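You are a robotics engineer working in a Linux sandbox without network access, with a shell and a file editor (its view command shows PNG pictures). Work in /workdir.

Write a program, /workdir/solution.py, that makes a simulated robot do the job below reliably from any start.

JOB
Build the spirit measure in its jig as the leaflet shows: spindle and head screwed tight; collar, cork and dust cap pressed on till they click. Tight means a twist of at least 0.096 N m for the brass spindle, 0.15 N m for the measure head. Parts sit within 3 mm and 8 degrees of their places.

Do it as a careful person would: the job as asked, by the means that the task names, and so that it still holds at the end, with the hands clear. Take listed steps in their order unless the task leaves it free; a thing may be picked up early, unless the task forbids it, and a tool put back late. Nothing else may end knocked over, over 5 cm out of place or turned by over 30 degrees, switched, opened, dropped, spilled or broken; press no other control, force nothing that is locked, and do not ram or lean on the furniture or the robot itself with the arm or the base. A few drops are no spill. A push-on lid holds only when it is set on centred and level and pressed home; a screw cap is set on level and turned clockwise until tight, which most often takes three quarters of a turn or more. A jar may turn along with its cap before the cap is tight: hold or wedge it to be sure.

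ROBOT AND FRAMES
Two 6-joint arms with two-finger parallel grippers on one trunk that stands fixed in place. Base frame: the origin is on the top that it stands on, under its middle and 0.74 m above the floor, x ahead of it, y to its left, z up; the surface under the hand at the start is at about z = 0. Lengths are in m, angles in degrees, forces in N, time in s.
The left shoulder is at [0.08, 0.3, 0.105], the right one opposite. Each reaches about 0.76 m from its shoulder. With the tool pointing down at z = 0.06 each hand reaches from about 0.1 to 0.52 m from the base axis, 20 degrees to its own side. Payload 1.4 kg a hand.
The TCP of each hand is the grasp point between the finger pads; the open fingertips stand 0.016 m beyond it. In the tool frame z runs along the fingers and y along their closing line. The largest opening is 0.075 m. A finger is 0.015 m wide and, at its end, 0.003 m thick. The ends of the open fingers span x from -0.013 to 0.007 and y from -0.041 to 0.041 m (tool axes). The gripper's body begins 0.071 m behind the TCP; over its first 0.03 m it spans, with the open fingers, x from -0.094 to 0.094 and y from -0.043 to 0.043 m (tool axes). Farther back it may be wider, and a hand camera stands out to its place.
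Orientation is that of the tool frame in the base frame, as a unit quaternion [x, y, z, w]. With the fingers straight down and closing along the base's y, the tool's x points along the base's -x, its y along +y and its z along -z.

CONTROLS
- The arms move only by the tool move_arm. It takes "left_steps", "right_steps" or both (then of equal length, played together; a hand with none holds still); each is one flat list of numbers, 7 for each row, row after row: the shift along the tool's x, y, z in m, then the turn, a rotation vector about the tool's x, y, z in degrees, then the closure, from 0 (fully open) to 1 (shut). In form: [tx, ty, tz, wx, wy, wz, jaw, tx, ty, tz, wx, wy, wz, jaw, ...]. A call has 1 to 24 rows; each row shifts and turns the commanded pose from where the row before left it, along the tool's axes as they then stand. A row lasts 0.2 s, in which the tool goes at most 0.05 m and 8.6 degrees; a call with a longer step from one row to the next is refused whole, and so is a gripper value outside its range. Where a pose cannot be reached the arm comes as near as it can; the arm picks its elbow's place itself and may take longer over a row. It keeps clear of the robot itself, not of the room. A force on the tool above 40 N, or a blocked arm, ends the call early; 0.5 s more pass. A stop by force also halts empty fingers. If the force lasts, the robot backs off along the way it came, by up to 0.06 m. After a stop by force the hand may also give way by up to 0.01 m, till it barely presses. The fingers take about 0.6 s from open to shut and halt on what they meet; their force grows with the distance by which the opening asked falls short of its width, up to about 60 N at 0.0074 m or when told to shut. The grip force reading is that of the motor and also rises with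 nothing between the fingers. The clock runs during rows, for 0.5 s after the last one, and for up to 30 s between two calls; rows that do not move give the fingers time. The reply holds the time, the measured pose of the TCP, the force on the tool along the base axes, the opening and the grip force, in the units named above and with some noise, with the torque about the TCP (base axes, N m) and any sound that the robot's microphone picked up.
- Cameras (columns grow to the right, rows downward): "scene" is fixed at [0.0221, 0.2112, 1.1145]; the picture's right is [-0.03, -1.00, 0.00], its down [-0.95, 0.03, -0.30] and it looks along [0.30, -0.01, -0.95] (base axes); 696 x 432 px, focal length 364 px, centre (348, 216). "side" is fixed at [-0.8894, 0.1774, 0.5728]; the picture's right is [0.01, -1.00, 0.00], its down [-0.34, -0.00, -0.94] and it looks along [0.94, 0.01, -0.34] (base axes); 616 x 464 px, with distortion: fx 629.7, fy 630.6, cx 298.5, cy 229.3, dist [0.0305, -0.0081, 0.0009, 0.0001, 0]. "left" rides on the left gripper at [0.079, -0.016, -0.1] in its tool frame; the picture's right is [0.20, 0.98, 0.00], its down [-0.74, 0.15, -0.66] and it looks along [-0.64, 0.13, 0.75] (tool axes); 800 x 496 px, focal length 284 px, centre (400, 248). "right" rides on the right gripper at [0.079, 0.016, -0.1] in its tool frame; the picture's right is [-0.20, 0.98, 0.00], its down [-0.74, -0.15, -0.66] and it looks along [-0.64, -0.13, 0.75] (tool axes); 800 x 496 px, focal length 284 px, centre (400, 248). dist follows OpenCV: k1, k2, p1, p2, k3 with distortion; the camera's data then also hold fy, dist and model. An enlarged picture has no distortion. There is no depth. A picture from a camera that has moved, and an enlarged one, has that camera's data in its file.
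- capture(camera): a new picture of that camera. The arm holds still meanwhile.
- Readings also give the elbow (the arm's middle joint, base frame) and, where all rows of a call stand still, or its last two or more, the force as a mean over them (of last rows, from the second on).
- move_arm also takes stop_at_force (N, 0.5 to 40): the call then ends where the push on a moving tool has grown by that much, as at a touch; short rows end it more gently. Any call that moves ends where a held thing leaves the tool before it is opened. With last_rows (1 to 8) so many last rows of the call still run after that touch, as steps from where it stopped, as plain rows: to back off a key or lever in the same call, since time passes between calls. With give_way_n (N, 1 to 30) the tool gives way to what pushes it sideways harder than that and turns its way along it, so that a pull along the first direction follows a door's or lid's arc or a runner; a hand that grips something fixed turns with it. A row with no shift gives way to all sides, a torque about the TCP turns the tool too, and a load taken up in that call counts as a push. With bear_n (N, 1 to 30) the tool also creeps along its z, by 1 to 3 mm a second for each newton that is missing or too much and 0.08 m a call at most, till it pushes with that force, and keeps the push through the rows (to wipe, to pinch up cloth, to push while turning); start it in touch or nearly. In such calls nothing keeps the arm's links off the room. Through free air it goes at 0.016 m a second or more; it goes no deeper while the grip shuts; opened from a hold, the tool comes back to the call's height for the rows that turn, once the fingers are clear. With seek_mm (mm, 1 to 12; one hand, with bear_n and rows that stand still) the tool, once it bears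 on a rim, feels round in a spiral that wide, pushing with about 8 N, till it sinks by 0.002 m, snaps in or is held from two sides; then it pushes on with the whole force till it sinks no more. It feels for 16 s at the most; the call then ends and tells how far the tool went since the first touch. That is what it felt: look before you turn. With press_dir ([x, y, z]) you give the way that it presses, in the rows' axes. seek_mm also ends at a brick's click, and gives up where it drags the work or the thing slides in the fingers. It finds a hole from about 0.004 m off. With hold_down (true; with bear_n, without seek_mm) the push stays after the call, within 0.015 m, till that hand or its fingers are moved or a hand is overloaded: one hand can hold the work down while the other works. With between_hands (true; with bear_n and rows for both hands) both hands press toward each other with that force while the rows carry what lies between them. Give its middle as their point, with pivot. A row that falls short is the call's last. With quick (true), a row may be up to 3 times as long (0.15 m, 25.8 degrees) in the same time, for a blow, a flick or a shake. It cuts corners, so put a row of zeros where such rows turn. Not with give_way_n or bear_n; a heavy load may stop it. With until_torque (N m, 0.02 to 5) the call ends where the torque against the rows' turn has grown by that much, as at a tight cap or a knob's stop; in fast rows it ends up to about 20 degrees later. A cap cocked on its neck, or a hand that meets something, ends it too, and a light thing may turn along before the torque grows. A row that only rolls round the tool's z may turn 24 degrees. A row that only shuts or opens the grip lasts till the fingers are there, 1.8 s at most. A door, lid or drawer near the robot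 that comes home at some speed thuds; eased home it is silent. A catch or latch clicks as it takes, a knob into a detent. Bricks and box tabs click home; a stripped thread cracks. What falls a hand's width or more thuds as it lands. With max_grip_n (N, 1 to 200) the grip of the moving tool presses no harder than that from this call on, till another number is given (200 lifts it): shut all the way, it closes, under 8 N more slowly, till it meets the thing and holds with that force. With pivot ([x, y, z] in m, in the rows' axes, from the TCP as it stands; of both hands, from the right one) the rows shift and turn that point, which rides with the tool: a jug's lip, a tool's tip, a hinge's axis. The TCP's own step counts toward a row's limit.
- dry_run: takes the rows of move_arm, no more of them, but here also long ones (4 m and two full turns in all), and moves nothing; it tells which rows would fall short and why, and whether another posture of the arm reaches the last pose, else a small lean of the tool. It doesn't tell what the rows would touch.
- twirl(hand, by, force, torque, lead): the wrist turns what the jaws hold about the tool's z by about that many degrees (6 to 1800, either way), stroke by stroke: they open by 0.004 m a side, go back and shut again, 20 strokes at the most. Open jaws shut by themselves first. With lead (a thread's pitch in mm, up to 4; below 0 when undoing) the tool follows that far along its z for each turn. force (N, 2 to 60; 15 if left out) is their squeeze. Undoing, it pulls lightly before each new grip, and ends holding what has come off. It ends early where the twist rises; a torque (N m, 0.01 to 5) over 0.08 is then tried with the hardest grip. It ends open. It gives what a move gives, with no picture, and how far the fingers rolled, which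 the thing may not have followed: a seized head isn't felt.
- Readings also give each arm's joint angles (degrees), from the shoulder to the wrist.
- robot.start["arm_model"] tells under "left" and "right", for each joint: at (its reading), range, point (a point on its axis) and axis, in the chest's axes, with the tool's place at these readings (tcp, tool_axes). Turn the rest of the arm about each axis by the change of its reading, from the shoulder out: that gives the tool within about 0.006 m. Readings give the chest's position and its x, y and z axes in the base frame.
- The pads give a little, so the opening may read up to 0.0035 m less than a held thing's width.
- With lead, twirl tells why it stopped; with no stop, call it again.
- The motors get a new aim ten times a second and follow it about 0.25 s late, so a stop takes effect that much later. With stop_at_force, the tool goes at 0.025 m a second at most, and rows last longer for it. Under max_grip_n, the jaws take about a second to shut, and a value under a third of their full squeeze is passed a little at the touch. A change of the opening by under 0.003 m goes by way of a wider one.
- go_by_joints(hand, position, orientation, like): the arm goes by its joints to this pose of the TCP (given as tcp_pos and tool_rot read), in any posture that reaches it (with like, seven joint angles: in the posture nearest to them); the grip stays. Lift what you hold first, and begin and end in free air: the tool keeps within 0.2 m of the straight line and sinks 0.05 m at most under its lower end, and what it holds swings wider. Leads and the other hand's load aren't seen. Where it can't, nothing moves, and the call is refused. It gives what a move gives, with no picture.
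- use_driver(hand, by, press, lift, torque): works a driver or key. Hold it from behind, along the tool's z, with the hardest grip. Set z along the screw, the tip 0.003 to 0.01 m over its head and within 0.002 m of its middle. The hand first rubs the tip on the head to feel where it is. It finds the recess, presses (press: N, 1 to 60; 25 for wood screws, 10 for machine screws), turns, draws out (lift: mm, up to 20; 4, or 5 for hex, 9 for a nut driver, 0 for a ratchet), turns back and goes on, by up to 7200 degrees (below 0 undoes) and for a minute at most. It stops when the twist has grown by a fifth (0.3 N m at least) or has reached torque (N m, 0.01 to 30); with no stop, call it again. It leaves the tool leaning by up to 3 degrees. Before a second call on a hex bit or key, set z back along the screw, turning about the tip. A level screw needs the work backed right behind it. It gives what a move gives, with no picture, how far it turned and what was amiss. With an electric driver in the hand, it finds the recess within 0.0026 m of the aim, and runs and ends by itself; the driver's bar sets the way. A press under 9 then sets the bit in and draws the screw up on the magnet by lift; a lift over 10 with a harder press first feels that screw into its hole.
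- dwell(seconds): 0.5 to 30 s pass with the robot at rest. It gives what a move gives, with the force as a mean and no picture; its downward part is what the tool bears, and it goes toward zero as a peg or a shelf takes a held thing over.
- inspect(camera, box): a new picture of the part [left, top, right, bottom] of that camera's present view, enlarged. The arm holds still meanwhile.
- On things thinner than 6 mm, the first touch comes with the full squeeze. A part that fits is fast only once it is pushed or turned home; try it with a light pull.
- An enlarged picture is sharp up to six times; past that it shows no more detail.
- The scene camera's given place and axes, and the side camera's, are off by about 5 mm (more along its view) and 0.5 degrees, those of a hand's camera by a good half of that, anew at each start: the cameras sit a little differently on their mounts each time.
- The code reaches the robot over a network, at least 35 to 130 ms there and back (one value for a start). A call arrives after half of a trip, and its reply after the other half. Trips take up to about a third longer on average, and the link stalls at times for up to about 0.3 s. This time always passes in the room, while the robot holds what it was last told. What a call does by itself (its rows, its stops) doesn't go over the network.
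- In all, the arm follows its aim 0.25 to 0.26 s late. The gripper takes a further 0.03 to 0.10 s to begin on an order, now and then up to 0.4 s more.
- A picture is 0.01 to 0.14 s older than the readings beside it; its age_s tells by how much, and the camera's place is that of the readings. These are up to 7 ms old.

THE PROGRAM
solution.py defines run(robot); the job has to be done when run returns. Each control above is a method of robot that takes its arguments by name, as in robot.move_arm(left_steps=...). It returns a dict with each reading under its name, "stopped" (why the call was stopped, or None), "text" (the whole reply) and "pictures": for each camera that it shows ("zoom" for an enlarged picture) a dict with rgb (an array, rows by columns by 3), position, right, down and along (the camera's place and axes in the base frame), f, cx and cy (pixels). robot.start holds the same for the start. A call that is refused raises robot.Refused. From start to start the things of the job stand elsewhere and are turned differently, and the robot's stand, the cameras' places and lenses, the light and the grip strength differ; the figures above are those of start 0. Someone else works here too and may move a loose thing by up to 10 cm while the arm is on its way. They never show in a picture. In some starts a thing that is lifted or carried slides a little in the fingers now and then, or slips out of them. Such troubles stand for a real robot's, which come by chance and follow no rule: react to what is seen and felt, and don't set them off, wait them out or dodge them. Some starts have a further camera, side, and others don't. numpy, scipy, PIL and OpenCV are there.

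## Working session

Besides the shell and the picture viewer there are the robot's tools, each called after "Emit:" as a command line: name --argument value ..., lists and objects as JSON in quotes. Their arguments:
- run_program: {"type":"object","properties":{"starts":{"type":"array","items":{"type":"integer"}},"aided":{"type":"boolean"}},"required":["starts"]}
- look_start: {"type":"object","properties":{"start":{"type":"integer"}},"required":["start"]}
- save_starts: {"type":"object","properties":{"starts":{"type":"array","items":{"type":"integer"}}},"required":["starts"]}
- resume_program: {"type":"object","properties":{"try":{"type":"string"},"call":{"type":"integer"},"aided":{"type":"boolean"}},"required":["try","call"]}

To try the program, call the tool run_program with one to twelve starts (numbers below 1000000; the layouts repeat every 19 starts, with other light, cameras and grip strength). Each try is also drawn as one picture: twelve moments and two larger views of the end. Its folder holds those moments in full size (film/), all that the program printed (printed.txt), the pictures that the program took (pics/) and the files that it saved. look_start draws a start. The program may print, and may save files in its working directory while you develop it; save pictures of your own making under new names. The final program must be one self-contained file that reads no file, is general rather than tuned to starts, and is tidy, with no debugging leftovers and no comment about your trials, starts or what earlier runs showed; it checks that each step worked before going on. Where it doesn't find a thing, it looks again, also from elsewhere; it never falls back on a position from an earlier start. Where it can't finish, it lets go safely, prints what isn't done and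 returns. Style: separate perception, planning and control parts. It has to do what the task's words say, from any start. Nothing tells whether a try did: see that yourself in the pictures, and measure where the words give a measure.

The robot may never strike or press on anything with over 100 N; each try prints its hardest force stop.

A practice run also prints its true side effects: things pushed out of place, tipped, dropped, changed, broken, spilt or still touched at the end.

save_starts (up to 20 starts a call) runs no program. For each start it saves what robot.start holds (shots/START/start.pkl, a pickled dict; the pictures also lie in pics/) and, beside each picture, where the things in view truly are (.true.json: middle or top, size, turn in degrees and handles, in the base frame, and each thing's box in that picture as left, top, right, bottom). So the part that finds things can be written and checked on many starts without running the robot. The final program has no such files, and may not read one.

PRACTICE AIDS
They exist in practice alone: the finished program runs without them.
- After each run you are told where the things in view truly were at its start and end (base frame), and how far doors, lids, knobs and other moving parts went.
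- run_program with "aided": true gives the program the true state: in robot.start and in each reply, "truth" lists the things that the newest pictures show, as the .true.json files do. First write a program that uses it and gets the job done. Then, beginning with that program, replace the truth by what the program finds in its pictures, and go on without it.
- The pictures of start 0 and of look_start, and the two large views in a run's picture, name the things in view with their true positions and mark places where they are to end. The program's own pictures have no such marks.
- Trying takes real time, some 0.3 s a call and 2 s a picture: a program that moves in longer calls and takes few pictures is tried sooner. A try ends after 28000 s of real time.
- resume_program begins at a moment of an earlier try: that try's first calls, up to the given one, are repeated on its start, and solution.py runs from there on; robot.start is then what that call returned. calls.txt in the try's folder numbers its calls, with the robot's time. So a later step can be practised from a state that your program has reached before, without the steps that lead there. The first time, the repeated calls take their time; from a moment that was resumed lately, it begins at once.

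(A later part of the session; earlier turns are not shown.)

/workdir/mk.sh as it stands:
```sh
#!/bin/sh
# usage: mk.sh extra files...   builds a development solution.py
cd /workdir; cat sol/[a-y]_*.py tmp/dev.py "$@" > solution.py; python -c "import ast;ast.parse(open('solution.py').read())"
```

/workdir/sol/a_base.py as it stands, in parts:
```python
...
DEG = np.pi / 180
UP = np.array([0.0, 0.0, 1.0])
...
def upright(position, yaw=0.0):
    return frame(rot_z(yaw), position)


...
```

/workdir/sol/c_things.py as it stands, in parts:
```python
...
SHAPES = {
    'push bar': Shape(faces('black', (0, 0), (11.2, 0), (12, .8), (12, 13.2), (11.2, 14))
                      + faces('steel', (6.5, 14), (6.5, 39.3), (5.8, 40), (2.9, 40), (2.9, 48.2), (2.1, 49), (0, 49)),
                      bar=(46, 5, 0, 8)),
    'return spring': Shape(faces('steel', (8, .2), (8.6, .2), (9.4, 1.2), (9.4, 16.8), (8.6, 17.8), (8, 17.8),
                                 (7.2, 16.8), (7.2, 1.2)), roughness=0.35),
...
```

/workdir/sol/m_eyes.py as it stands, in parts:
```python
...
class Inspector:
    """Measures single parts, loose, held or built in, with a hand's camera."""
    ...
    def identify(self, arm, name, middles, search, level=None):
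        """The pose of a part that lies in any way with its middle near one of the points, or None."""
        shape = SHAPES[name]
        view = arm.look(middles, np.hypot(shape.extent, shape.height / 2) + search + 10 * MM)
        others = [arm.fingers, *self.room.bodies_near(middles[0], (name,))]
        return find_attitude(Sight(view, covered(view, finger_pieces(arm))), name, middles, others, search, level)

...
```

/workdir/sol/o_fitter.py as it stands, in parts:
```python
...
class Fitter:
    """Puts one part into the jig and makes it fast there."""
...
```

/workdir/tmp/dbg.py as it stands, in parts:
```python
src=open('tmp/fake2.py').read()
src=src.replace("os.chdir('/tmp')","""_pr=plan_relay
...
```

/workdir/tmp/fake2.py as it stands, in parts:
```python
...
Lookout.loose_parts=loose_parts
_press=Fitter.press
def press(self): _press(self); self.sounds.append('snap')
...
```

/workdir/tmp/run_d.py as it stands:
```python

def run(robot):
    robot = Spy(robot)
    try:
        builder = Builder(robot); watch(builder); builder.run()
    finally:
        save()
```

```bash
cd /workdir && cat sol/a_base.py sol/b_shapes.py
```

```text
"""Builds the spirit measure in its jig.

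The file has four parts: what is known of the things and the robot, perception, planning and
control. Lengths are in metres and angles in radians unless a name or a comment says otherwise.
"""
import re
from contextlib import suppress
from dataclasses import dataclass
from itertools import islice, product

import cv2
import numpy as np
from scipy.linalg import block_diag
from scipy.optimize import linear_sum_assignment
from scipy.spatial.transform import Rotation

MM = 1e-3
DEG = np.pi / 180
UP = np.array([0.0, 0.0, 1.0])


class Failure(Exception):
    """A step that did not work."""


class Stopped(Failure):
    """The robot has ended a move early."""


class Dropped(Failure):
    """The held part has left the fingers."""


# ======================================================================================
# Geometry
# ======================================================================================

def rot_x(a):
    c, s = np.cos(a), np.sin(a)
    return np.array([[1, 0, 0], [0, c, -s], [0, s, c]])


def rot_y(a):
    c, s = np.cos(a), np.sin(a)
    return np.array([[c, 0, s], [0, 1, 0], [-s, 0, c]])


def rot_z(a):
    c, s = np.cos(a), np.sin(a)
    return np.array([[c, -s, 0], [s, c, 0], [0, 0, 1]])


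def frame(rotation=None, position=(0, 0, 0)):
    pose = np.eye(4)
    if rotation is not None:
        pose[:3, :3] = rotation
    pose[:3, 3] = position
    return pose


def upright(position, yaw=0.0):
    return frame(rot_z(yaw), position)


def inverse(pose):
    back = pose[:3, :3].T
    return frame(back, -back @ pose[:3, 3])


def apply(pose, points):
    return np.asarray(points) @ pose[:3, :3].T + pose[:3, 3]


def shifted(pose, shift):
    return frame(pose[:3, :3], pose[:3, 3] + shift)


def twist(x):
    """The pose made of a shift x[:3] and a rotation vector x[3:]."""
    return frame(cv2.Rodrigues(np.array(x[3:6], float))[0], x[:3])


def untwist(pose):
    return np.r_[pose[:3, 3], Rotation.from_matrix(pose[:3, :3]).as_rotvec()]


def unit(v):
    return v / np.maximum(np.linalg.norm(v, axis=-1, keepdims=True), 1e-12)


def wrap(angle, period=2 * np.pi):
    return (angle + period / 2) % period - period / 2


def yaw_of(pose):
    return np.arctan2(pose[1, 0], pose[0, 0])


def lean_of(pose):
    """The angle between a pose's z and the vertical."""
    return np.arccos(np.clip(pose[2, 2], -1, 1))


def stands(pose):
    return lean_of(pose) < 6 * DEG


def leaning(lean, direction=0.0):
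    """The rotation that leans z so far in that direction and keeps x level."""
    return rot_z(direction) @ rot_y(lean) @ rot_z(np.pi / 2)


class Shape:
    """A solid of revolution about z with an optional cross bar along x.

    The profile lists (radius, height, material of the face that follows) in mm, from the middle
    of the foot outward, up and back in. The bar is (half length, half width, bottom, top) in mm.
    creases numbers those corners of the profile that show as lines within one material, and
    roughness tells by how many mm the outline in a picture may lie outside or inside the profile's.
    """
    CELL = 0.1 * MM

    def __init__(self, profile, bar=None, creases=(), roughness=0.1):
        self.corners = np.array([p[:2] for p in profile], float) * MM
        self.materials = [p[2] for p in profile]
        self.creases, self.roughness = creases, roughness * MM
        self.bar = None if bar is None else np.array(bar, float) * MM
        self.radius, self.height = self.corners.max(0)
        self.extent = self.radius if bar is None else self.bar[0]
        if bar is not None:
            x, y, bottom, top = self.bar
            self._bar_body = Prism([(x, y, bottom), (-x, y, bottom), (-x, -y, bottom), (x, -y, bottom)],
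                                   UP * (top - bottom))
        along = unit(np.roll(self.corners, -1, 0) - self.corners)
        self.normals = np.stack([along[:, 1], -along[:, 0]], 1)
        cells = np.round(self.corners / self.CELL).astype(np.int32) + [0, 4]
        solid = np.zeros((cells[:, 1].max() + 5, cells[:, 0].max() + 5), np.uint8)
        cv2.fillPoly(solid, [cells], 1)
        self.core = cv2.erode(solid, np.ones((5, 5), np.uint8)) > 0

    def width_above(self, height):
        """The greatest diameter from that height up."""
        rows = self.core[int(np.clip(height, 0, self.height - 1 * MM) / self.CELL) + 4:]
        return 2 * (np.flatnonzero(rows.any(0)).max() + 2) * self.CELL

    def middle(self, pose):
        return apply(pose, UP * self.height / 2)

    def about(self, middle, rotation):
        """The pose with its middle at that point."""
        return frame(rotation, middle) @ frame(None, -UP * self.height / 2)

    def lowest(self, pose):
        """The height of its lowest point."""
        lean = lean_of(pose)
        return pose[2, 3] + (self.corners @ [-np.sin(lean), np.cos(lean)]).min()

    def laid(self, rotation, level=0.0):
        """The pose in which it touches that level with its middle over the origin."""
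        pose = self.about(np.zeros(3), rotation)
        return shifted(pose, UP * (level - self.lowest(pose)))

    def skin(self, count=60):
        """Points spread evenly just under the surface, and the material at each."""
        steps = np.roll(self.corners, -1, 0) - self.corners
        areas = np.r_[0, np.cumsum(np.linalg.norm(steps, axis=1) * (2 * self.corners + steps)[:, 0] + 1e-12)]
        share, face = np.modf(np.interp((np.arange(count) + 0.5) / count * areas[-1], areas, np.arange(len(areas))))
        face, phi = face.astype(int), np.arange(count) * 2.4
        r, z = (self.corners[face] + steps[face] * share[:, None] - self.normals[face] * 0.9 * MM).T
        points, materials = np.stack([r * np.cos(phi), r * np.sin(phi), z], 1), np.array(self.materials)[face]
        if self.bar is not None:
            along = np.outer(np.linspace(-0.95, 0.95, count // 2), [self.extent, 0, 0]) + UP * self.bar[2:].mean()
            points, materials = np.vstack([points, along]), np.r_[materials, materials[:1].repeat(len(along))]
        return points, materials

    def contains(self, points):
        rows = np.clip(points[..., 2] / self.CELL + 4.5, 0, self.core.shape[0] - 1).astype(int)
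        radii = np.hypot(points[..., 0], points[..., 1]) / self.CELL + 0.5
        inside = self.core[rows, np.minimum(radii, self.core.shape[1] - 1).astype(int)]
        if self.bar is not None:
            half_length, half_width, bottom, top = self.bar + np.array([-1, -1, 1, -1]) * 0.2 * MM
            inside |= ((abs(points[..., 0]) < half_length) & (abs(points[..., 1]) < half_width)
                       & (points[..., 2] > bottom) & (points[..., 2] < top))
        return inside

    def outline(self, eye, spacing=1.0 * MM):
        """Points of the contours seen from the eye, with their tangents and outward directions."""
        pieces = self._rims(eye, spacing) + self._limbs(eye, spacing)
        if self.bar is not None:
            pieces += self._bar_body.edges(eye, 1.5 * spacing)
        return [np.vstack(column) for column in zip(*pieces)]

    def _rims(self, eye, spacing):
        pieces = []
        for i, (r, z) in enumerate(self.corners):
            before, after = self.normals[i - 1], self.normals[i]
            if r < 1 * MM:
                continue
            phi = np.linspace(0, 2 * np.pi, int(2 * np.pi * r / spacing), endpoint=False)
            out = np.stack([np.cos(phi), np.sin(phi), 0 * phi], 1)
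            points = out * r + UP * z
            facing = [((out * n[0] + UP * n[1]) * unit(eye - points)).sum(1) for n in (before, after)]
            convex = before[0] * after[1] - before[1] * after[0] > 0.01
            keep = convex & (facing[0] * facing[1] < 0)
            if self.materials[i - 1] != self.materials[i] or i in self.creases:
                keep |= (facing[0] > 0.1) & (facing[1] > 0.1)
            mean = before + after
            pieces.append((points[keep], np.cross(UP, out)[keep], (out * mean[0] + UP * mean[1])[keep]))
        return pieces

    def _limbs(self, eye, spacing):
        pieces = []
        for a, b, (nr, nz) in zip(self.corners, np.roll(self.corners, -1, 0), self.normals):
            count = int(np.linalg.norm(b - a) / spacing)
            if nr < 0.8 or count < 2:
                continue
            cosine = (a[0] - nz * (eye[2] - a[1]) / nr) / max(np.hypot(eye[0], eye[1]), 1e-6)
            if abs(cosine) >= 1:
                continue
            for side in (-1, 1):
                phi = np.arctan2(eye[1], eye[0]) + side * np.arccos(cosine)
                out = np.array([np.cos(phi), np.sin(phi), 0])
                pieces.append(segment(out * a[0] + UP * a[1], out * b[0] + UP * b[1], out, count))
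        return pieces


def segment(a, b, outward, count):
    """Evenly spread outline points between a and b."""
    t = (np.arange(count)[:, None] + 0.5) / count
    return a + (b - a) * t, np.tile(unit(b - a), (count, 1)), np.tile(outward, (count, 1))


class Prism:
    """A convex polygon swept along a vector."""

    def __init__(self, polygon, sweep):
        polygon = np.array(polygon, float)
        count, middle = len(polygon), polygon.mean(0) + sweep / 2
        following = np.roll(polygon, -1, 0)
        sides = unit(np.cross(following - polygon, sweep))
        sides *= np.sign(((polygon - middle) * sides).sum(1))[:, None]
        ends = np.tile(unit(sweep), (count, 1))
        self.starts = np.vstack([polygon, polygon + sweep, polygon])
        self.ends = np.vstack([following, following + sweep, polygon + sweep])
        self.normals = np.stack([np.vstack([sides, sides, sides]), np.vstack([-ends, ends, np.roll(sides, 1, 0)])])

    def edges(self, eye, spacing, creases=False):
        """The edges of its silhouette, and with creases also those between two faces in view."""
        facing = (self.normals * unit(eye - self.starts)).sum(2)
        keep = (facing.prod(0) < 0) | (creases & (facing.min(0) > 0.15))
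        pieces = []
        for a, b, outward in zip(self.starts[keep], self.ends[keep], self.normals.sum(0)[keep]):
            pieces.append(segment(a + 0.12 * (b - a), b - 0.12 * (b - a), outward,
                                  max(1, int(np.linalg.norm(b - a) / spacing))))
        return pieces
```

```bash
cd /workdir && ./mk.sh tmp/run_d.py && (python tmp/stress.py 0 76 > tmp/s1.txt 2>&1 &) ; cat sol/c_things.py
```

```text
def ring(material, inner, outer, height, bevel, inner_bevel):
    return Shape([(r, z, material) for r, z in (
        (inner + inner_bevel, 0), (outer - bevel, 0), (outer, bevel), (outer, height - bevel),
        (outer - bevel, height), (inner + inner_bevel, height), (inner, height - inner_bevel),
        (inner, inner_bevel))])


def faces(material, *corners):
    return [(r, z, material) for r, z in corners]


SHAPES = {
    'push bar': Shape(faces('black', (0, 0), (11.2, 0), (12, .8), (12, 13.2), (11.2, 14))
                      + faces('steel', (6.5, 14), (6.5, 39.3), (5.8, 40), (2.9, 40), (2.9, 48.2), (2.1, 49), (0, 49)),
                      bar=(46, 5, 0, 8)),
    'return spring': Shape(faces('steel', (8, .2), (8.6, .2), (9.4, 1.2), (9.4, 16.8), (8.6, 17.8), (8, 17.8),
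                                 (7.2, 16.8), (7.2, 1.2)), roughness=0.35),
    'chrome housing': Shape(faces('chrome', (7.1, 0), (23, 0), (24, 1), (24, 6.6), (24, 19.85), (22.85, 21), (21.65, 21),
                                  (20.65, 20), (20.65, 7.9), (8.1, 7.9), (7.1, 6.9)), creases=(0, 3, 4, 6, 7, 8, 9, 10)),
    'brass spindle': Shape(faces('brass', (0, 0), (8.2, 0), (9, .8), (9, 9.2), (8.2, 10), (6, 10), (6, 43.2),
                                 (5.2, 44), (2.9, 44), (2.9, 52.2), (2.1, 53), (0, 53))),
    'red seal': ring('red', 14, 20, 5, .7, 1.2),
    'sight tube': ring('glass', 17.6, 20, 34, .7, .2),
    'green seal': ring('green', 6.7, 20, 5, .8, 1.1),
    'measure head': Shape(faces('black', (0, 0), (21.2, 0), (22, .8), (22, 11.2), (21.2, 12), (9, 12), (9, 23.4),
                                (8.2, 24.2), (6.5, 24.2), (6.5, 51.6), (5.9, 52.2))
                          + faces('steel', (5, 52.2), (5, 61.4), (4.4, 62), (0, 62))),
    'copper collar': ring('copper', 9.65, 19, 12, 1, .9),
    'tapered cork': Shape(faces('cork', (7.1, 0), (11.4, 0), (12, .6), (10, 27.4), (9.4, 28), (7.1, 28))),
    'dust cap': Shape(faces('yellow', (0, 9.5), (5.1, 9.5), (5.1, 0), (7.4, 0), (8, .6), (8, 13.2), (7.2, 14), (0, 14)),
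                      creases=(2,)),
}
SEALS = ('red seal', 'green seal')
REVERSIBLE = ('return spring', 'sight tube', 'copper collar', *SEALS)
# The leans, in degrees, in which the parts can come to rest once they have fallen over.
FALLEN = {'push bar': (102,), 'return spring': (90,), 'chrome housing': (90, 180), 'brass spindle': (95,),
          'red seal': (), 'sight tube': (90,), 'green seal': (), 'measure head': (90, 109), 'copper collar': (90,),
          'tapered cork': (94, 180), 'dust cap': (90, 180)}
REST_HALF, REST_HEIGHT = np.array([77, 32]) * MM, 12 * MM


@dataclass(frozen=True)
class Step:
    """How one part goes into the jig. Heights are those of its foot over the table, in mm."""
    action: str
    guide: str            # the part whose axis it follows
    entry: float          # where it first meets a close fit
    depth: float          # how far below that it has surely gone in
    seat: float
    grip: float           # the fingertips' height over its foot
    tilts: tuple          # of the tool, in degrees, best first
    turns: float = 0.0    # from the start of its thread to its seat
    twist: float = 0.0    # that makes it tight, in N m
    squeeze: float = 0.0  # for screwing it in or pressing it on, in N


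STEPS = {
    'push bar': Step('set', 'jig', 31.3, 5, 20, 18, (10, 0, 20, 28, 35)),
    'return spring': Step('set', 'push bar', 60, 5, 34, 4, (10, 0, 20, 28, 35)),
    'chrome housing': Step('set', 'push bar', 60, 4.5, 52, 5, (10, 0, 20, 28, 35)),
    'brass spindle': Step('screw', 'push bar', 69, 1.5, 60, 22, (12, 5, 20, 27), 6, 0.096, 60),
    'red seal': Step('let in', 'chrome housing', 73, 0, 60, 1.0, (10, 20, 0, 28, 35)),
    'sight tube': Step('set', 'chrome housing', 73, 4.5, 64.6, 14, (10, 0, 20, 28, 35)),
    'green seal': Step('set', 'brass spindle', 104, 2.8, 98.6, 1.0, (10, 20, 0, 28, 35)),
    'measure head': Step('screw', 'brass spindle', 113, 2.8, 104.7, 3.5, (12, 18, 6, 24, 30, 36), 3, 0.15, 40),
    'copper collar': Step('press', 'measure head', 128.7, 5, 117.5, 3.5, (12, 18, 24, 30, 36), squeeze=38),
    'tapered cork': Step('press', 'measure head', 156.7, 5, 129.5, 5, (12, 18, 24, 30, 36), squeeze=38),
    'dust cap': Step('press', 'measure head', 166.7, 4.5, 157.5, 4, (12, 18, 24, 30, 36), squeeze=38),
}
PITCH = 1 * MM


class Jig:
    """The jig: a rounded plate with four bolts, and a block with four lugs and the pin on it."""
    roughness = 0.05 * MM
    HALF = np.array([65, 40]) * MM
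    THICKNESS = 6 * MM
    ROUNDING = 1.9 * MM
    BOLT = np.array([55.1, 30.05, 9.1]) * MM
    BOLT_RADIUS = 5.1 * MM
    BLOCK = np.array([42, 15, 20.25]) * MM
    LUG_X = np.array([27.15, 36.85]) * MM
    LUG_Y = np.array([5.6, 7.3, 11.85]) * MM
    LUG_Z = np.array([27.5, 30]) * MM
    PIN = np.array([4, 2.8, 30.1, 31.25]) * MM
    TOP = 31 * MM

    def __init__(self, near_edges=False):
        """The plate's near edges merge with its shadow, so they are left out unless asked for."""
        self.near_edges, level = near_edges, self.BLOCK[2]
        corners = [np.array([x, y, 1]) for x in (-1, 1) for y in (-1, 1)]
        hexagon = np.array([rot_z(k * np.pi / 3)[:, 0] for k in range(6)]) * self.BOLT_RADIUS
        self.bolts = [Prism(hexagon + self.BOLT * c, UP * (self.THICKNESS - self.BOLT[2])) for c in corners]
        (inner, bevel, outer), (shoulder, top) = self.LUG_Y, self.LUG_Z
        section = np.array([(self.LUG_X[0], y, z) for y, z in (
            (inner, level), (outer, level), (outer, top), (bevel, top), (inner, shoulder))])
        self.lugs = [Prism(section * c, c * [np.ptp(self.LUG_X), 0, 0]) for c in corners]
        radius, tip, shoulder, top = self.PIN / MM
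        self.pin = Shape(faces('steel', (0, level / MM), (radius, level / MM), (radius, shoulder), (tip, top), (0, top)))

    def contains(self, points):
        x, y, z = np.moveaxis(points, -1, 0)
        x, y, margin = abs(x), abs(y), 0.3 * MM
        block = (x < self.BLOCK[0]) & (y < self.BLOCK[1]) & (z < self.BLOCK[2] - margin)
        lug = ((x > self.LUG_X[0] + margin) & (x < self.LUG_X[1] - margin) & (y < self.LUG_Y[2] - margin)
               & (z < self.LUG_Z[1] - margin) & (y - margin > np.interp(z, self.LUG_Z, self.LUG_Y[:2])))
        return block | lug | self.pin.contains(points)

    def outline(self, eye, spacing=1.0 * MM):
        pieces = [self.pin.outline(eye, 0.6 * spacing)]
        for k in range(4):
            out = rot_z(k * np.pi / 2)[:, 0]
            along, distance, half = np.cross(UP, out), self.HALF[k % 2], self.HALF[1 - k % 2] - 3 * MM
            near = eye @ out > distance
            core = out * (distance - self.ROUNDING) + UP * (self.ROUNDING if near else self.THICKNESS - self.ROUNDING)
            normal = unit(np.cross(along, eye - core))
            normal *= np.sign(normal @ out)
            middle = core + normal * self.ROUNDING
            if self.near_edges or not near:
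                pieces.append(segment(middle - along * half, middle + along * half, normal, int(half / spacing)))
        for bolt in self.bolts:
            pieces += bolt.edges(eye, 1.5 * spacing)
        for lug in self.lugs:
            pieces += lug.edges(eye, 2.0 * spacing, creases=True)
        return [np.vstack(column) for column in zip(*pieces)]


class Fingers:
    """The two finger blades in the tool frame, for a given opening."""
    EDGE = 6.5 * MM
    TIP = 14.5 * MM
    BACK = np.array([0, 27.1, 45, 58, 67, 72, 82]) * MM
    WIDTH = np.array([13.6, 36.5, 52, 75, 108, 108, 108]) * MM
    THICKNESS = np.array([3.03, 7.75, 15.2, 20.6, 24.3, 26.4, 30]) * MM

    def __init__(self, opening):
        self.half = opening / 2

    def contains(self, points, margin=0.8 * MM):
        back, across, out = self.TIP - points[..., 2], self.EDGE - points[..., 0], abs(points[..., 1]) - self.half
        return ((back > -margin) & (across > -margin) & (out > -margin)
                & (across < np.interp(back, self.BACK, self.WIDTH) + 3 * margin)
                & (out < np.interp(back, self.BACK, self.THICKNESS) + margin))


class FingerEdges(Fingers):
    """Those edges of the blades that the hand's own camera sees against the room."""
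    roughness = 0.01 * MM

    def contains(self, points, margin=0.0):
        return np.zeros(points.shape[:-1], bool)

    def outline(self, eye, spacing=1.0 * MM):
        pieces = []
        for side in (-1, 1):
            def point(across, out, back):
                return np.array([self.EDGE - across, side * (self.half + out), self.TIP - back])
            outward = np.array([0, side, 0.0])
            ridge = [point(0, self.THICKNESS[k], self.BACK[k]) for k in range(3)]
            heel = point(self.WIDTH[0], 0, 0)
            pieces += [segment(ridge[0], ridge[1], outward, 20), segment(ridge[1], ridge[2], outward, 14),
                       segment(heel, point(43 * MM, 1.3 * MM, 35 * MM), -outward, 20),
                       segment(point(3 * MM, 0, 0), point(11 * MM, 0, 0), -outward, 8),
                       segment(point(0, 0.8 * MM, 0), point(0, 2.2 * MM, 0), UP, 4)]
        return [np.vstack(column) for column in zip(*pieces)]


class Group:
    """Several (shape, pose) bodies taken as one rigid body."""
    bar = None

    def __init__(self, bodies, roughness=0.05 * MM):
        self.bodies, self.roughness = list(bodies), roughness

    def contains(self, points):
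        return np.any([shape.contains(apply(inverse(pose), points)) for shape, pose in self.bodies], 0)

    def outline(self, eye, spacing=1.0 * MM):
        pieces = []
        for shape, pose in self.bodies:
            points, tangents, outward = shape.outline(apply(inverse(pose), eye), spacing)
            pieces.append((apply(pose, points), tangents @ pose[:3, :3].T, outward @ pose[:3, :3].T))
        return [np.vstack(column) for column in zip(*pieces)]


# ======================================================================================
# The arms' kinematics. Joints: yaw, shoulder, elbow, wrist pitch, wrist yaw, roll.
# ======================================================================================

SIDES = {'left': 1.0, 'right': -1.0}
LINKS = np.array([[0.02, 0, 0], [0, 0, 0.264], [-0.06, 0, 0.245], [0, 0, 0.0736], [0, 0, 0], [0.044, 0, 0.1667]])
TURNS = (rot_z, rot_y, rot_y, rot_y, rot_x, rot_z)
AXES = (2, 1, 1, 1, 0, 2)
LOWEST = np.array([-143, -83, 22, -84, -84, -113]) * DEG
HIGHEST = np.array([143, 113, 170, 84, 84, 113]) * DEG
MASSES = np.array([0, 1.24, 0.85, 0.46, 0.35, 0.9])
MASS_CENTRES = np.array([[0, 0, 0], [0, 0, 0.13], [-0.055, 0, 0.12], [-0.02, 0, 0.06], [0, 0, 0], [0.01, 0, 0.08]])
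STIFFNESS = np.array([80, 80, 80, 10, 10, 10.0])
FULL_OPENING = 75 * MM
FINGERTIP = 16 * MM


def arm_base(hand):
    return np.array([0.06, 0.3 * SIDES[hand], 0.105])


def tool_pose(position, heading, tilt):
    """A pose whose fingers close level and lean from straight down toward the heading."""
    return frame(rot_z(heading) @ rot_y(np.pi - tilt), position)


def heading_and_tilt(pose):
    heading = np.arctan2(-pose[0, 1], pose[1, 1])
    return heading, np.arctan2(pose[:3, 2] @ rot_z(heading)[:, 0], -pose[2, 2])


class Chain:
    """An arm at given joint angles: its joints' places and axes, and the tool's pose."""

    def __init__(self, hand, joints, shift=0.0):
        rotation, point = np.eye(3), arm_base(hand) + shift
        self.points, self.axes, self.centres = np.zeros((3, 6, 3))
        for k in range(6):
            rotation = rotation @ TURNS[k](joints[k])
            self.points[k], self.axes[k] = point, rotation[:, AXES[k]]
            self.centres[k] = point + rotation @ MASS_CENTRES[k]
            point = point + rotation @ LINKS[k]
        self.tool = frame(rotation, point)

    def jacobian(self, point=None):
        point = self.tool[:3, 3] if point is None else point
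        return np.hstack([np.cross(self.axes, point - self.points), self.axes]).T

    def gravity_torques(self):
        mass = np.cumsum(MASSES[::-1])[::-1, None]
        moment = np.cumsum((MASSES[:, None] * self.centres)[::-1], 0)[::-1]
        return (np.cross(moment - mass * self.points, -9.81 * UP) * self.axes).sum(1)


def joints_for(hand, pose):
    """The joint angles that put the tool at the pose, or None if it is too far or too near."""
    wrist = pose[:3, 3] - pose[:3, :3] @ LINKS[5] - arm_base(hand)
    yaw = np.arctan2(wrist[1], wrist[0])
    turn = rot_z(-yaw) @ pose[:3, :3]
    pitch = np.arctan2(turn[0, 2], turn[2, 2]) % (2 * np.pi)
    x = np.hypot(wrist[0], wrist[1]) - LINKS[0, 0] - LINKS[3, 2] * np.sin(pitch)
    z = wrist[2] - LINKS[3, 2] * np.cos(pitch)
    upper, fore = LINKS[1, 2], np.linalg.norm(LINKS[2])
    cosine = (x * x + z * z - upper ** 2 - fore ** 2) / (2 * upper * fore)
    if abs(cosine) > 1:
        return None
    bend = np.arccos(cosine)
    shoulder = np.arctan2(x, z) - np.arctan2(fore * np.sin(bend), upper + fore * cosine)
    elbow = bend + np.arctan2(-LINKS[2, 0], LINKS[2, 2])
    return np.array([yaw, shoulder, elbow, pitch - shoulder - elbow, -np.arcsin(turn[1, 2]),
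                     np.arctan2(turn[1, 0], turn[1, 1])])


def read_pose(hand, reading):
    return frame(Rotation.from_quat(reading[hand + '_tool_rot']).as_matrix(), reading[hand + '_tcp_pos'])


def joints_near(hand, joints, pose, doubt):
    """Joint angles that are known within a doubt, sharpened by the tool's pose."""
    chain, weights = Chain(hand, joints), np.repeat([1 / (0.1 * MM), 1 / 6e-4], 3)
    miss = np.r_[pose[:3, 3] - chain.tool[:3, 3], untwist(pose @ inverse(chain.tool))[3:]]
    system = np.vstack([chain.jacobian() * weights[:, None], np.eye(6) / doubt])
    return joints + np.linalg.lstsq(system, np.r_[miss * weights, np.zeros(6)], rcond=None)[0]


def read_joints(hand, reading):
    q, side = np.radians(reading[hand + '_joint angles']), SIDES[hand]
    joints = np.array([-side * q[0], q[1], q[3], q[4], -side * (q[5] - np.pi / 2), -side * q[6]])
    return joints_near(hand, joints, read_pose(hand, reading), 0.03 * DEG)
```

```bash
cd /workdir && cat sol/m_eyes.py sol/n_hands.py
```

```text
def part_corners(name, pose):
    shape = SHAPES[name]
    return apply(pose, [(x * shape.extent, y * shape.radius, z) for x in (-1, 1) for y in (-1, 1)
                        for z in (0, shape.height)])


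class Inspector:
    """Measures single parts, loose, held or built in, with a hand's camera."""

    def __init__(self, room):
        self.room = room

    def identify(self, arm, name, middles, search, level=None):
        """The pose of a part that lies in any way with its middle near one of the points, or None."""
        shape = SHAPES[name]
        view = arm.look(middles, np.hypot(shape.extent, shape.height / 2) + search + 10 * MM)
        others = [arm.fingers, *self.room.bodies_near(middles[0], (name,))]
        return find_attitude(Sight(view, covered(view, finger_pieces(arm))), name, middles, others, search, level)

    def locate(self, arm, name, before=None):
        """Corrects a loose part's pose, perhaps building on an earlier fit; None if it is not there."""
        guess, doubt = self.room.loose[name], 25 * MM if before is None else 3 * MM
        spread = loose_spread(name, guess, doubt)
        if before is not None:
            spread = before.covariance + np.diag(np.square([.8 * MM, .8 * MM, .5 * MM, .3 * DEG, .3 * DEG, .3 * DEG]))
        view = arm.look(part_corners(name, guess), doubt)
        fit = fit_part(view, name, guess, spread, [arm.fingers, *self.room.bodies((name,))], doubt)
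        note('locate', name, fit.support, (fit.position - guess[:3, 3]) * 1000, 'z', fit.position[2] * 1000, view=view, bodies=[(SHAPES[name], fit.pose)], others=[arm.fingers])
        if fit.support < 0.3:
            return before if fit.support > 0.1 else None
        self.room.loose[name] = fit.pose
        return fit

    def pinpoint(self, arm, name):
        """Makes sure of the loose part over which the hand hovers, with a wide and a close view."""
        fit = self.locate(arm, name)
        if fit is None:
            self.room.astray.add(name)
            raise Failure(f'the {name} is not as it was seen')
        fit.covariance += np.diag(np.square([1 * MM, 1 * MM, 1 * MM, 0, 0, 0]))
        return self.locate(arm, name, fit) or fit

    def measure_hold(self, arm, name, doubt, others=()):
        """Corrects the pose of the part in the hand; False if it was not made out."""
        shape, held = arm.load
        corners = part_corners(name, arm.pose @ held)
        view = arm.look([corners, corners - UP * 10 * MM], 4 * doubt)
        fit = fit_held(view, name, arm.pose, held, [arm.fingers, *others], doubt)
        new = inverse(arm.pose) @ fit.pose
        note('held', name, fit.support, new[:3, 3] * 1000, (new - held)[:3, 3] * 1000, new[:2, 2] / DEG, view=view, bodies=[(shape, fit.pose)], others=[arm.fingers])
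        if fit.support < 0.3:
            return False
        arm.load = shape, new
        return True

    def check_hold(self, arm, name, view, others=()):
        """Measures the part in the hand anew if the view shows that it has slid."""
        shape, held = arm.load
        fit = fit_held(view, name, arm.pose, held, [arm.fingers, *others], 0.7 * MM)
        slid = np.linalg.norm(apply(fit.pose - arm.pose @ held, [0 if shape.bar is None else shape.extent, 0, 0]))
        note('check', fit.support, slid * 1000)
        if fit.support < 0.3 or slid > 0.8 * MM + shape.roughness:
            self.measure_hold(arm, name, (2 if fit.support < 0.4 else 1) * MM, others)

    def stack(self):
        """The jig with all that is in it."""
        return Group([(Jig(), np.eye(4))] + [(SHAPES[name], pose) for name, pose in self.room.built.items()])

    def stack_corners(self):
        top = stack_top(self.room)
        half = Jig.HALF if top < 0.08 else Jig.BLOCK[:2]
        return apply(self.room.jig, np.vstack([level_border(*half, max(top - 0.09, 0), 0.02), UP * top]))

    def fit_stack(self, view, jig, others):
        """The jig's pose in a view, from the outline of all that is built."""
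        middle = frame(None, UP * max(stack_top(self.room) - 0.04, 0))
        stack = Group([(self.stack(), inverse(middle))])
        fit = best_fit(view, stack, jig @ middle, np.array([1.5 * MM, 1.5 * MM, 0.8 * MM, *[.4 * DEG] * 3]), others, 4 * MM)
        note('stack', fit.support, untwist(inverse(self.room.jig @ middle) @ fit.pose) * np.repeat([1000, 1 / DEG], 3), view=view, bodies=[(stack, fit.pose)], others=others)
        return fit.pose @ inverse(middle)

    def sight_axis(self, arm, name, jig):
        """The jig's pose and that of the part which guides the held one, as this hand sees them."""
        room, guide = self.room, STEPS[name].guide
        shape, held = arm.load
        view = arm.look(np.vstack([self.stack_corners(), part_corners(name, arm.pose @ held)]), 5 * MM)
        self.check_hold(arm, name, view, [(self.stack(), jig)])
        others = [arm.fingers, (shape, arm.pose @ arm.load[1])]
        jig = self.fit_stack(view, jig, others)
        if guide == 'jig':
            return jig, jig
        others += [(SHAPES[other], jig @ pose) for other, pose in room.built.items() if other != guide]
        spread = np.array([.4 * MM, .4 * MM, .15 * MM, .15 * DEG, .15 * DEG, .3 * DEG])
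        fit = fit_outline(view, SHAPES[guide], jig @ room.built[guide], spread, others, reach=1.0 * MM)
        note('guide', fit.support, fit.points, (inverse(jig) @ fit.pose)[:3, 3] * 1000, (inverse(jig) @ fit.pose)[:2, 2] / DEG)
        return jig, fit.pose

    def measure_seat(self, arm, name, jig, heights, yaw=0.0):
        """The jig's pose, and the fit in its frame of a part that stands on its axis at about one of the heights."""
        shape, guesses = SHAPES[name], [upright(UP * height, yaw) for height in heights]
        view = arm.look(np.vstack([self.stack_corners(), *(part_corners(name, jig @ guess) for guess in guesses)]), 8 * MM)
        jig = self.fit_stack(view, jig, [arm.fingers, (shape, jig @ guesses[0])])
        spread = np.array([.4 * MM, .4 * MM, 3 * MM, 1 * DEG, 1 * DEG, 1 * DEG])
        fits = [best_fit(view, shape, jig @ guess, spread, [arm.fingers, (self.stack(), jig)], 8 * MM) for guess in guesses]
        fit = max(fits, key=lambda fit: fit.support)
        note('seat', name, fit.support, (inverse(jig) @ fit.pose)[:3, 3] * 1000, (inverse(jig) @ fit.pose)[:2, 2] / DEG, view=view, bodies=[(self.stack(), jig), (shape, fit.pose)], others=[arm.fingers])
        fit.pose = inverse(jig) @ fit.pose
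        return jig, fit


class Handler:
    """Takes parts from the table and puts them down."""
    GRIP = 20

    def __init__(self, room, inspector):
        self.room, self.inspector = room, inspector

    def take(self, arm, name, grasp, fit):
        """Takes the part over which the hand hovers, and lifts it."""
        try:
            self.reach(arm, name, grasp, fit)
            self.grip(arm, name, grasp)
        except Failure:
            self.room.mishaps.append(grasp.pose)
            self.room.astray.add(name)
            raise
        del self.room.loose[name]
        if not stands(grasp.part):
            self.room.astray.add(name)
        arm.withdraw(grasp.retreat)
        if not any(self.inspector.measure_hold(arm, name, doubt * MM) for doubt in (0.7, 2.5)):
            note('UNSEEN in hand')

    def reach(self, arm, name, grasp, fit):
        tip = UP * FINGERTIP
        if np.linalg.norm(apply(grasp.hover - arm.pose, tip)[:2]) > 5 * MM:
            arm.slide(grasp.hover)
        for attempt in range(10):
            miss = rot_z(-grasp.heading) @ apply(grasp.pose - arm.pose, tip)
            note('reach', miss * 1000)
            if np.all(abs(miss) < np.array([2.5, 2, 1.0 if grasp.grip < 2 * MM else 1.6]) * MM * max(1, attempt / 4)):
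                return
            if np.linalg.norm(miss) < 8 * MM:
                arm.nudge(arm.correction(grasp.pose, tip, 2 * DEG))
                continue
            arm.slide(grasp.pose)
            fit = self.inspector.locate(arm, name, fit)
            if fit is None:
                raise Failure(f'the {name} is no longer there')
            grasp.part = fit.pose
        raise Failure(f'the fingers do not get to the {name}')

    def grip(self, arm, name, grasp):
        held = centred(inverse(arm.pose) @ grasp.part, name)
        arm.shut(self.GRIP)
        note('shut', name, arm.opening * 1000, arm._reading[arm.hand + '_finger_force'])
        if not -4.5 * MM < arm.opening - grasp.width < 2 * MM:
            raise Failure(f'the fingers missed the {name}')
        arm.load = SHAPES[name], held

    def put_down(self, arm, name, put):
        def goal():
            return release_pose(name, arm.load[1], put.heading, put.tilt, put.part[:3, 3])

        shape = SHAPES[name]
        arm.travel(shifted(goal(), put.retreat))
        self.inspector.check_hold(arm, name, arm.look(part_corners(name, arm.pose @ arm.load[1])))
        arm.slide(shifted(goal(), UP * 5 * MM))
        middle = shape.middle(arm.load[1])
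        for _ in range(5):
            before = apply(arm.pose, middle)[2]
            arm.dip(middle, 4 * MM)
            note('lower', shape.lowest(arm.pose @ arm.load[1]) * 1000, tip_height(arm.pose) * 1000, 'lean', lean_of(arm.pose @ arm.load[1]) / DEG)
            if before - apply(arm.pose, middle)[2] < 1.5 * MM:
                break
        part = arm.pose @ arm.load[1]
        if stands(part):
            self.room.loose[name] = upright(part[:3, 3] * [1, 1, 0], yaw_of(part))
        else:
            self.room.loose[name] = part
            self.room.astray.add(name)
        arm.open_to(wide_opening(arm.opening))
        arm.withdraw(put.retreat); TRUE(name, True)
```

```bash
cd /workdir && cat sol/o_fitter.py
```

```text
class Thread:
    """Tells from the turns and the twists so far how to go on with a screw, and when it is tight."""
    FIRM = 0.45    # N m

    def __init__(self, step):
        self.length, self.wanted = step.turns * 2 * np.pi, step.twist
        self.turned = self.strained = 0.0
        self.idle_torques, self.tight = [], False

    @property
    def bites(self):
        return self.strained > 0

    @property
    def overturned(self):
        return self.turned > self.length + 2 * 2 * np.pi

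    def take_up(self, over_seat):
        """Goes on with a screw that is seen so far over its seat."""
        self.turned = min(self.turned, self.length - 2 * np.pi * (over_seat - 1.5 * MM) / PITCH)
        self.turned, self.tight = np.clip(self.turned, 0, self.length), False

    def next_turn(self, most):
        free = min(self.length - self.turned - 80 * DEG, most)
        return 3.5 * DEG if self.bites else max(free, 10 * DEG)

    def record(self, turn, torque):
        """It is tight at a firm twist, or once the pads have slipped round it for a while at more than is wanted."""
        self.turned += turn
        if self.turned < self.length - 40 * DEG:
            self.idle_torques.append(torque)
            return
        strain = torque - np.clip(np.median(self.idle_torques or [0]), -0.12, 0.03)
        if strain > (1.1 * self.wanted if self.bites else 0.08):
            self.strained += turn
        else:
            self.strained = max(self.strained - 2 * turn, 0.0)
        self.tight = strain > self.FIRM or (self.strained > 45 * DEG and self.turned > self.length + 25 * DEG)


class Fitter:
    """Puts one part into the jig and makes it fast there."""
    SEARCH = np.array([(0, 0), (0, 0), (1.1, 0), (-1.1, 0), (0, .9), (0, -.9), (2, 0), (-2, 0), (0, 0)]) * MM

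    def __init__(self, room, inspector, name):
        self.room, self.inspector, self.name, self.step = room, inspector, name, STEPS[name]
        self.entry, self.seat = self.step.entry * MM, self.step.seat * MM
        self.inside = self.entry - self.step.depth * MM
        self.thread, self.sounds, self.entered, self.failures = Thread(self.step), [], False, 0
        self.arm = self.held = self.usual_hold = self.plan = self.yaw = self.jig = self.axis = None

    def begin(self, arm, held):
        """Plans the work of a hand that holds the part so."""
        self.plan = plan_fitting(self.room, arm.hand, self.name, held)
        if self.plan is None:
            raise Failure(f'the {self.name} cannot be brought to the jig as it is held')
        self.arm, self.held, self.yaw, self.jig = arm, held, self.plan.yaw, self.room.jig
        self.axis = self.jig @ self.room.built.get(self.step.guide, np.eye(4))
        arm.sounds = self.sounds

    @property
    def foot(self):
        return self.held[:3, 3]

    @property
    def height(self):
        """The height of the part's foot in the jig."""
        return apply(inverse(self.jig), apply(self.arm.pose, self.foot))[2]

    @property
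    def off_axis(self):
        return np.linalg.norm(apply(inverse(self.axis) @ self.arm.pose, self.foot)[:2])

    def on_axis(self, height, turn=0.0):
        """The tool's pose with the part's foot on the axis at that height in the jig, turned clockwise."""
        base = apply(inverse(self.jig), self.axis[:3, 3])[2]
        return self.axis @ upright(UP * (height - base), self.yaw - turn - yaw_of(self.axis)) @ inverse(self.held)

    def hold(self, held):
        self.held, self.arm.load = held, (SHAPES[self.name], held)

    def look(self):
        self.jig, self.axis = self.inspector.sight_axis(self.arm, self.name, self.jig)
        self.held = self.arm.load[1]
        if SHAPES[self.name].bar is not None:
            self.yaw += wrap(yaw_of(self.jig) - self.yaw, np.pi)

    def bring(self):
        arm, top = self.arm, stack_top(self.room)
        arm.travel(self.on_axis(top + 14 * MM))
        self.look()
        if top > self.entry + 2 * MM:
            if self.height > top + 9 * MM:
                arm.slide(self.on_axis(top + 6 * MM), 5 * MM)
            for _ in range(3):
                if self.off_axis < 1.2 * MM:
                    break
                arm.nudge(arm.correction(self.on_axis(self.height), self.foot))
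        arm.slide(self.on_axis(self.entry + 4.5 * MM), 8 * MM)

    def line_up(self, offset):
        """Brings the foot over the entry, onto the arc along which the shoulder will lower it."""
        arm, moves = self.arm, 0
        self.look()
        for attempt in range(10):
            gap = np.clip(self.height - self.entry, 2.3 * MM, 5.5 * MM)
            goal = arm.before_dip(shifted(self.on_axis(self.entry - 0.5 * MM), offset), self.foot, gap + 0.5 * MM)
            miss = apply(goal - arm.pose, self.foot)
            turn = np.linalg.norm(untwist(goal @ inverse(arm.pose))[3:])
            note('line', miss * 1000, turn / DEG, 'over', (self.height - self.entry) * 1000)
            if np.linalg.norm(miss) < (0.5 + 0.04 * attempt) * MM and turn < 1.8 * DEG:
                return
            if np.linalg.norm(miss) > 5 * MM or turn > 4 * DEG:
                arm.slide(goal, 5 * MM)
                moves += 4
            else:
                arm.nudge(arm.correction(goal, self.foot))
                moves += 1
            if moves >= 4:
                self.look()
                moves = 0

    def sink(self):
        """Lowers the part onto the entry and bears lightly on it; True if it has gone in."""
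        arm, inside = self.arm, self.inside
        if self.step.action == 'let in':
            arm.dip(self.foot, self.height - self.entry + 4.5 * MM)
            self.look()
            self.report('seen')
            return self.off_axis < 1.0 * MM
        arm.dip(self.foot, self.height - self.entry + 8 * MM)
        self.report('dip')
        if self.height > inside - 1 * MM:
            arm.wiggle()
            self.report('wiggle')
        if inside < self.height < self.entry - 3 * MM:
            arm.dip(self.foot, 4 * MM)
            self.report('dip')
        self.look()
        self.report('seen')
        return self.height < inside and self.off_axis < 3 * MM

    def judge_distance(self):
        """A part that stands on the entry shows how its distance from the camera was misjudged."""
        sight = unit(self.foot - self.arm.mount[:3, 3])
        farther = (self.entry - self.height) / (self.arm.pose[2, :3] @ sight)
        most = 6 * SHAPES[self.name].roughness
        note('farther', farther * 1000)
        self.hold(shifted(self.held, sight * np.clip(0.7 * farther, -most, most)))

    def enter(self):
        for ahead, across in self.SEARCH:
            self.line_up(rot_z(heading_and_tilt(self.arm.pose)[0]) @ [ahead, across, 0])
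            if self.sink():
                self.thread, self.entered = Thread(self.step), True
                return
            if self.step.action != 'let in':
                self.judge_distance()
            self.arm.dip(self.foot, self.height - self.entry - 4.5 * MM)
        raise Failure(f'the {self.name} does not go in')

    def report(self, word):
        arm = self.arm
        local = apply(inverse(self.axis), apply(arm.pose, self.foot))
        note(word, 'h', self.height * 1000, 'off', local[:2] * 1000, 'lean', lean_of(inverse(self.axis) @ arm.pose @ self.held) / DEG, 'w', arm.opening * 1000, arm._reading[arm.hand + '_wrist_force'], arm._reading[arm.hand + '_wrist_torque'], (arm.command - arm.joints) / DEG)

    def lower(self, height):
        """Lets the part down along its guide till it rests."""
        arm = self.arm
        if self.height > height + 2 * MM:
            arm.slide(self.on_axis(height - 1 * MM), 4 * MM, free=False)
            self.report('lower')
        for _ in range(3):
            if self.height < height + 0.8 * MM:
                return
            before = self.height
            arm.dip(self.foot, self.height - height + 4 * MM)
            arm.wiggle()
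            self.report('lower')
            if before - self.height < 1 * MM:
                return

    @property
    def clicked(self):
        return [sound for sound in self.sounds if sound in ('snap', 'pop')][-1:] == ['snap']

    def press(self):
        self.arm.shut(self.step.squeeze)
        for force in (6, 12, 18, 24, 30):
            self.arm.lean_on(self.foot, -UP * force)
            self.report('press %d' % force)
            if self.clicked and force > 6:
                break
        self.arm.lean_on(self.foot, -UP * 2)
        self.report('eased')

    def sweep(self, height, start, end, step=8 * DEG):
        """The poses of a turn about the axis, from one angle of the stroke to another."""
        count = max(2, int(np.ceil(abs(end - start) / step)))
        return [self.on_axis(height, turn) for turn in np.linspace(start, end, count + 1)]

    @property
    def stroke_angle(self):
        """How far the hand stands turned from the start of its stroke."""
        turn = heading_and_tilt(self.on_axis(0.0))[0] - heading_and_tilt(self.arm.pose)[0]
        return wrap(turn - self.plan.stroke / 2) + self.plan.stroke / 2

    @property
    def straightest(self):
        """The angle of the stroke at which the wrist is turned least."""
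        return np.clip(stance_of(self.arm.hand, self.on_axis(self.seat))[3], 0, self.plan.stroke)

    def open_and_turn_back(self, height, angle):
        arm = self.arm
        arm.open_to(usual_width(self.name) + 14 * MM)
        self.held = self.usual_hold
        arm.follow(self.sweep(height, self.stroke_angle, angle)[1:])
        arm.relax()

    def move_onto(self, goal, tolerance):
        for _ in range(3):
            if np.linalg.norm(apply(goal - self.arm.pose, self.foot)) > tolerance:
                self.arm.nudge(self.arm.correction(goal, self.foot))

    def take_hold(self, height):
        """Shuts the fingers, which stand round the part, on it; gives its height as it is then seen."""
        arm, yaw = self.arm, self.yaw - yaw_of(self.jig)
        self.jig, fit = self.inspector.measure_seat(arm, self.name, self.jig, [height], yaw)
        if fit.support > 0.25:
            self.axis, height = self.jig @ upright(fit.position), fit.position[2]
        goal = self.on_axis(height, self.stroke_angle)
        self.move_onto(goal, 2 * MM)
        arm.shut(self.step.squeeze or Handler.GRIP)
        if not -4.5 * MM < arm.opening - usual_width(self.name) < 2 * MM:
            raise Failure(f'the fingers missed the {self.name} in the jig')
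        self.hold(centred(inverse(arm.pose) @ goal @ self.held, self.name))
        self.report('shut')
        return height

    def stroke(self, height):
        """Turns briskly while the seat is far, then in short steps; True once the twist shows that it is tight."""
        arm, push, thread = self.arm, -UP * 2.5, self.thread
        angle = self.stroke_angle
        while angle < self.plan.stroke - 3 * DEG + thread.bites * 15 * DEG:
            more = thread.next_turn(self.plan.stroke - angle)
            poses = self.sweep(height, angle, angle + more, (8 if more > 15 * DEG else 4) * DEG)
            torque = arm.turn(poses, self.foot, push)
            thread.record(more, torque)
            note('turn %.0f twist %.2f strained %.0f' % (thread.turned / DEG, torque, thread.strained / DEG))
            angle += more
            if thread.tight:
                return True
        return False

    def screw(self):
        self.usual_hold = inverse(grasp_pose(np.eye(4), *heading_and_tilt(inverse(self.held)), self.step.grip * MM))
        height = self.height
        self.arm.shut(self.step.squeeze)
        while not self.stroke(height) and not self.thread.overturned:
            self.open_and_turn_back(height, 0.0)
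            height = self.take_hold(height)
            TRUE(self.name)
        self.arm.relax()
        self.report('relaxed')
        self.open_and_turn_back(height, self.straightest)

    def over_stack(self, height):
        """The height of the part's foot, were it held with the fingertips just over all that is in the jig."""
        top = max(stack_top(self.room), height + SHAPES[self.name].height)
        return top + 6 * MM - apply(inverse(self.held), UP * FINGERTIP)[2]

    def let_go(self):
        rise = self.over_stack(max(self.seat, min(self.height, self.entry))) - self.height
        self.arm.open_to(wide_opening(usual_width(self.name)))
        self.arm.withdraw(UP * rise)

    @property
    def fastened(self):
        return {'screw': self.thread.tight or self.thread.overturned, 'press': self.clicked}.get(self.step.action, True)

    def examine(self):
        """Looks for the part in the jig and notes it as built if it is fast in its place, else as loose."""
        room, name, yaw = self.room, self.name, self.yaw - yaw_of(self.jig)
        top = max(self.entry, stack_top(room))
        for heights in ([self.seat], np.arange(self.seat, top + 6 * MM, 6 * MM)):
            self.jig, fit = self.inspector.measure_seat(self.arm, name, self.jig, heights, yaw)
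            if fit.support > 0.42:
                break
        if self.entered or fit.support > 0.5:
            room.loose.pop(name, None)
        self.entered = fit.support > (0.25 if self.entered else 0.5)
        seated = self.entered and abs(fit.position[2] - self.seat) < 2.7 * MM and stands(fit.pose)
        if seated and self.fastened:
            room.built[name] = upright([*np.clip(fit.position[:2], -0.7 * MM, 0.7 * MM), self.seat], yaw_of(fit.pose))
            return
        if not seated and fit.support < 0.6:
            self.check_askew(np.arange(self.entry - 3 * MM, top + 10 * MM, 14 * MM))
        if not self.entered:
            raise Failure(f'the {name} is not in the jig')
        room.make_sure(name, room.jig @ fit.pose)

    def check_askew(self, heights):
        """Fails if the part lies askew on the stack, with its foot at about one of the heights."""
        middles = apply(self.jig, np.outer(heights + SHAPES[self.name].height / 2, UP))
        pose = self.inspector.identify(self.arm, self.name, middles, 14 * MM)
        if pose is None:
            return
        pose = inverse(self.jig) @ pose
        if not stands(pose) or np.linalg.norm(pose[:2, 3]) > 3 * MM:
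            self.entered = False
            self.room.make_sure(self.name, self.room.jig @ pose)
            raise Failure(f'the {self.name} lies askew on the stack')

    def finish(self):
        if self.step.action == 'set':
            self.lower(self.seat)
        if self.step.action == 'press':
            self.lower(self.seat + 1 * MM)
            self.press()
        if self.step.action == 'screw':
            self.screw()
        self.let_go()
        self.examine()

    def fit(self, arm):
        """Puts in the part that the hand holds."""
        self.begin(arm, arm.load[1])
        self.bring()
        self.enter()
        self.finish()

    def hover(self, turn):
        """Takes the open hand over the stack; gives the pose that it aims at."""
        above = self.on_axis(self.over_stack(self.entry), turn)
        self.arm.travel(tilted_into_reach(self.room, self.arm.hand, above))
        return above

    @property
    def on_rim(self):
        """Whether the part is a ring that has caught on the rim of the bore into which it should drop."""
        if self.step.action != 'let in' or self.name not in self.room.loose:
            return False
        x, y, z = apply(inverse(self.room.jig), self.room.loose[self.name][:3, 3])
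        return np.hypot(x, y) < 12 * MM and self.seat < z < self.entry + 6 * MM

    def push_in(self):
        """Closes the fingers on the ring's high side till it drops in."""
        arm, ring = self.arm, self.room.loose[self.name]
        x, y, _ = (ring - self.room.jig)[:3, 3] - ring[:3, 2] * SHAPES[self.name].radius
        turn = heading_and_tilt(self.on_axis(0.0))[0] - np.arctan2(y, x) - np.pi / 2
        turn = self.straightest + wrap(turn - self.straightest, np.pi)
        goal = self.on_axis(self.entry + 1 * MM, turn)
        arm.set_opening(FULL_OPENING)
        arm.glide(self.hover(turn), goal)
        self.move_onto(goal, 0.8 * MM)
        arm.open_to(usual_width(self.name) - 5 * MM)
        self.entered = True

    def refit(self, arm, held):
        """Looks for the part in the jig and, if it is there but not in its place, takes it again and goes on."""
        room, name = self.room, self.name
        self.begin(arm, held)
        arm.set_opening(wide_opening(usual_width(name)))
        if self.on_rim:
            self.push_in()
            self.let_go()
        above = self.hover(self.straightest)
        self.examine()
        if name in room.built or self.step.action == 'let in':
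            return
        height = room.loose[name][2, 3]
        arm.glide(above, self.on_axis(height, self.straightest))
        height = self.take_hold(height)
        del room.loose[name]
        self.thread.take_up(height - self.seat)
        if height > self.entry - 1 * MM and not self.thread.turned:
            self.entered = False
            arm.dip(self.foot, min(height - self.entry - 4.5 * MM, 0))
            self.enter()
        self.finish()
```

```bash
cd /workdir && python - <<'E'
s=open('tmp/fake2.py').read()
if 'def identify' not in s:
    s=s.replace("_press=Fitter.press","""def identify(self,arm,name,middles,search,level=None):
    m=np.reshape(middles,(-1,3))[0]; return upright(m-UP*SHAPES[name].height/2,LAY[name]['yaw']*DEG)
Inspector.identify=identify
_press=Fitter.press""",1)
    open('tmp/fake2.py','w').write(s)
E
time python tmp/fake2.py 3 2>&1 | tail -12; cat tmp/s1.txt
```

```text
The spirit measure is built.
 21.416969537734985 [875.600000000047]
done 3 11
0 0 9s ['seal d28']
1 1 8s ['tube d28']
2 2 8s ['cork d30']
real	0m21.830s
user	0m21.537s
sys	0m0.125s
```

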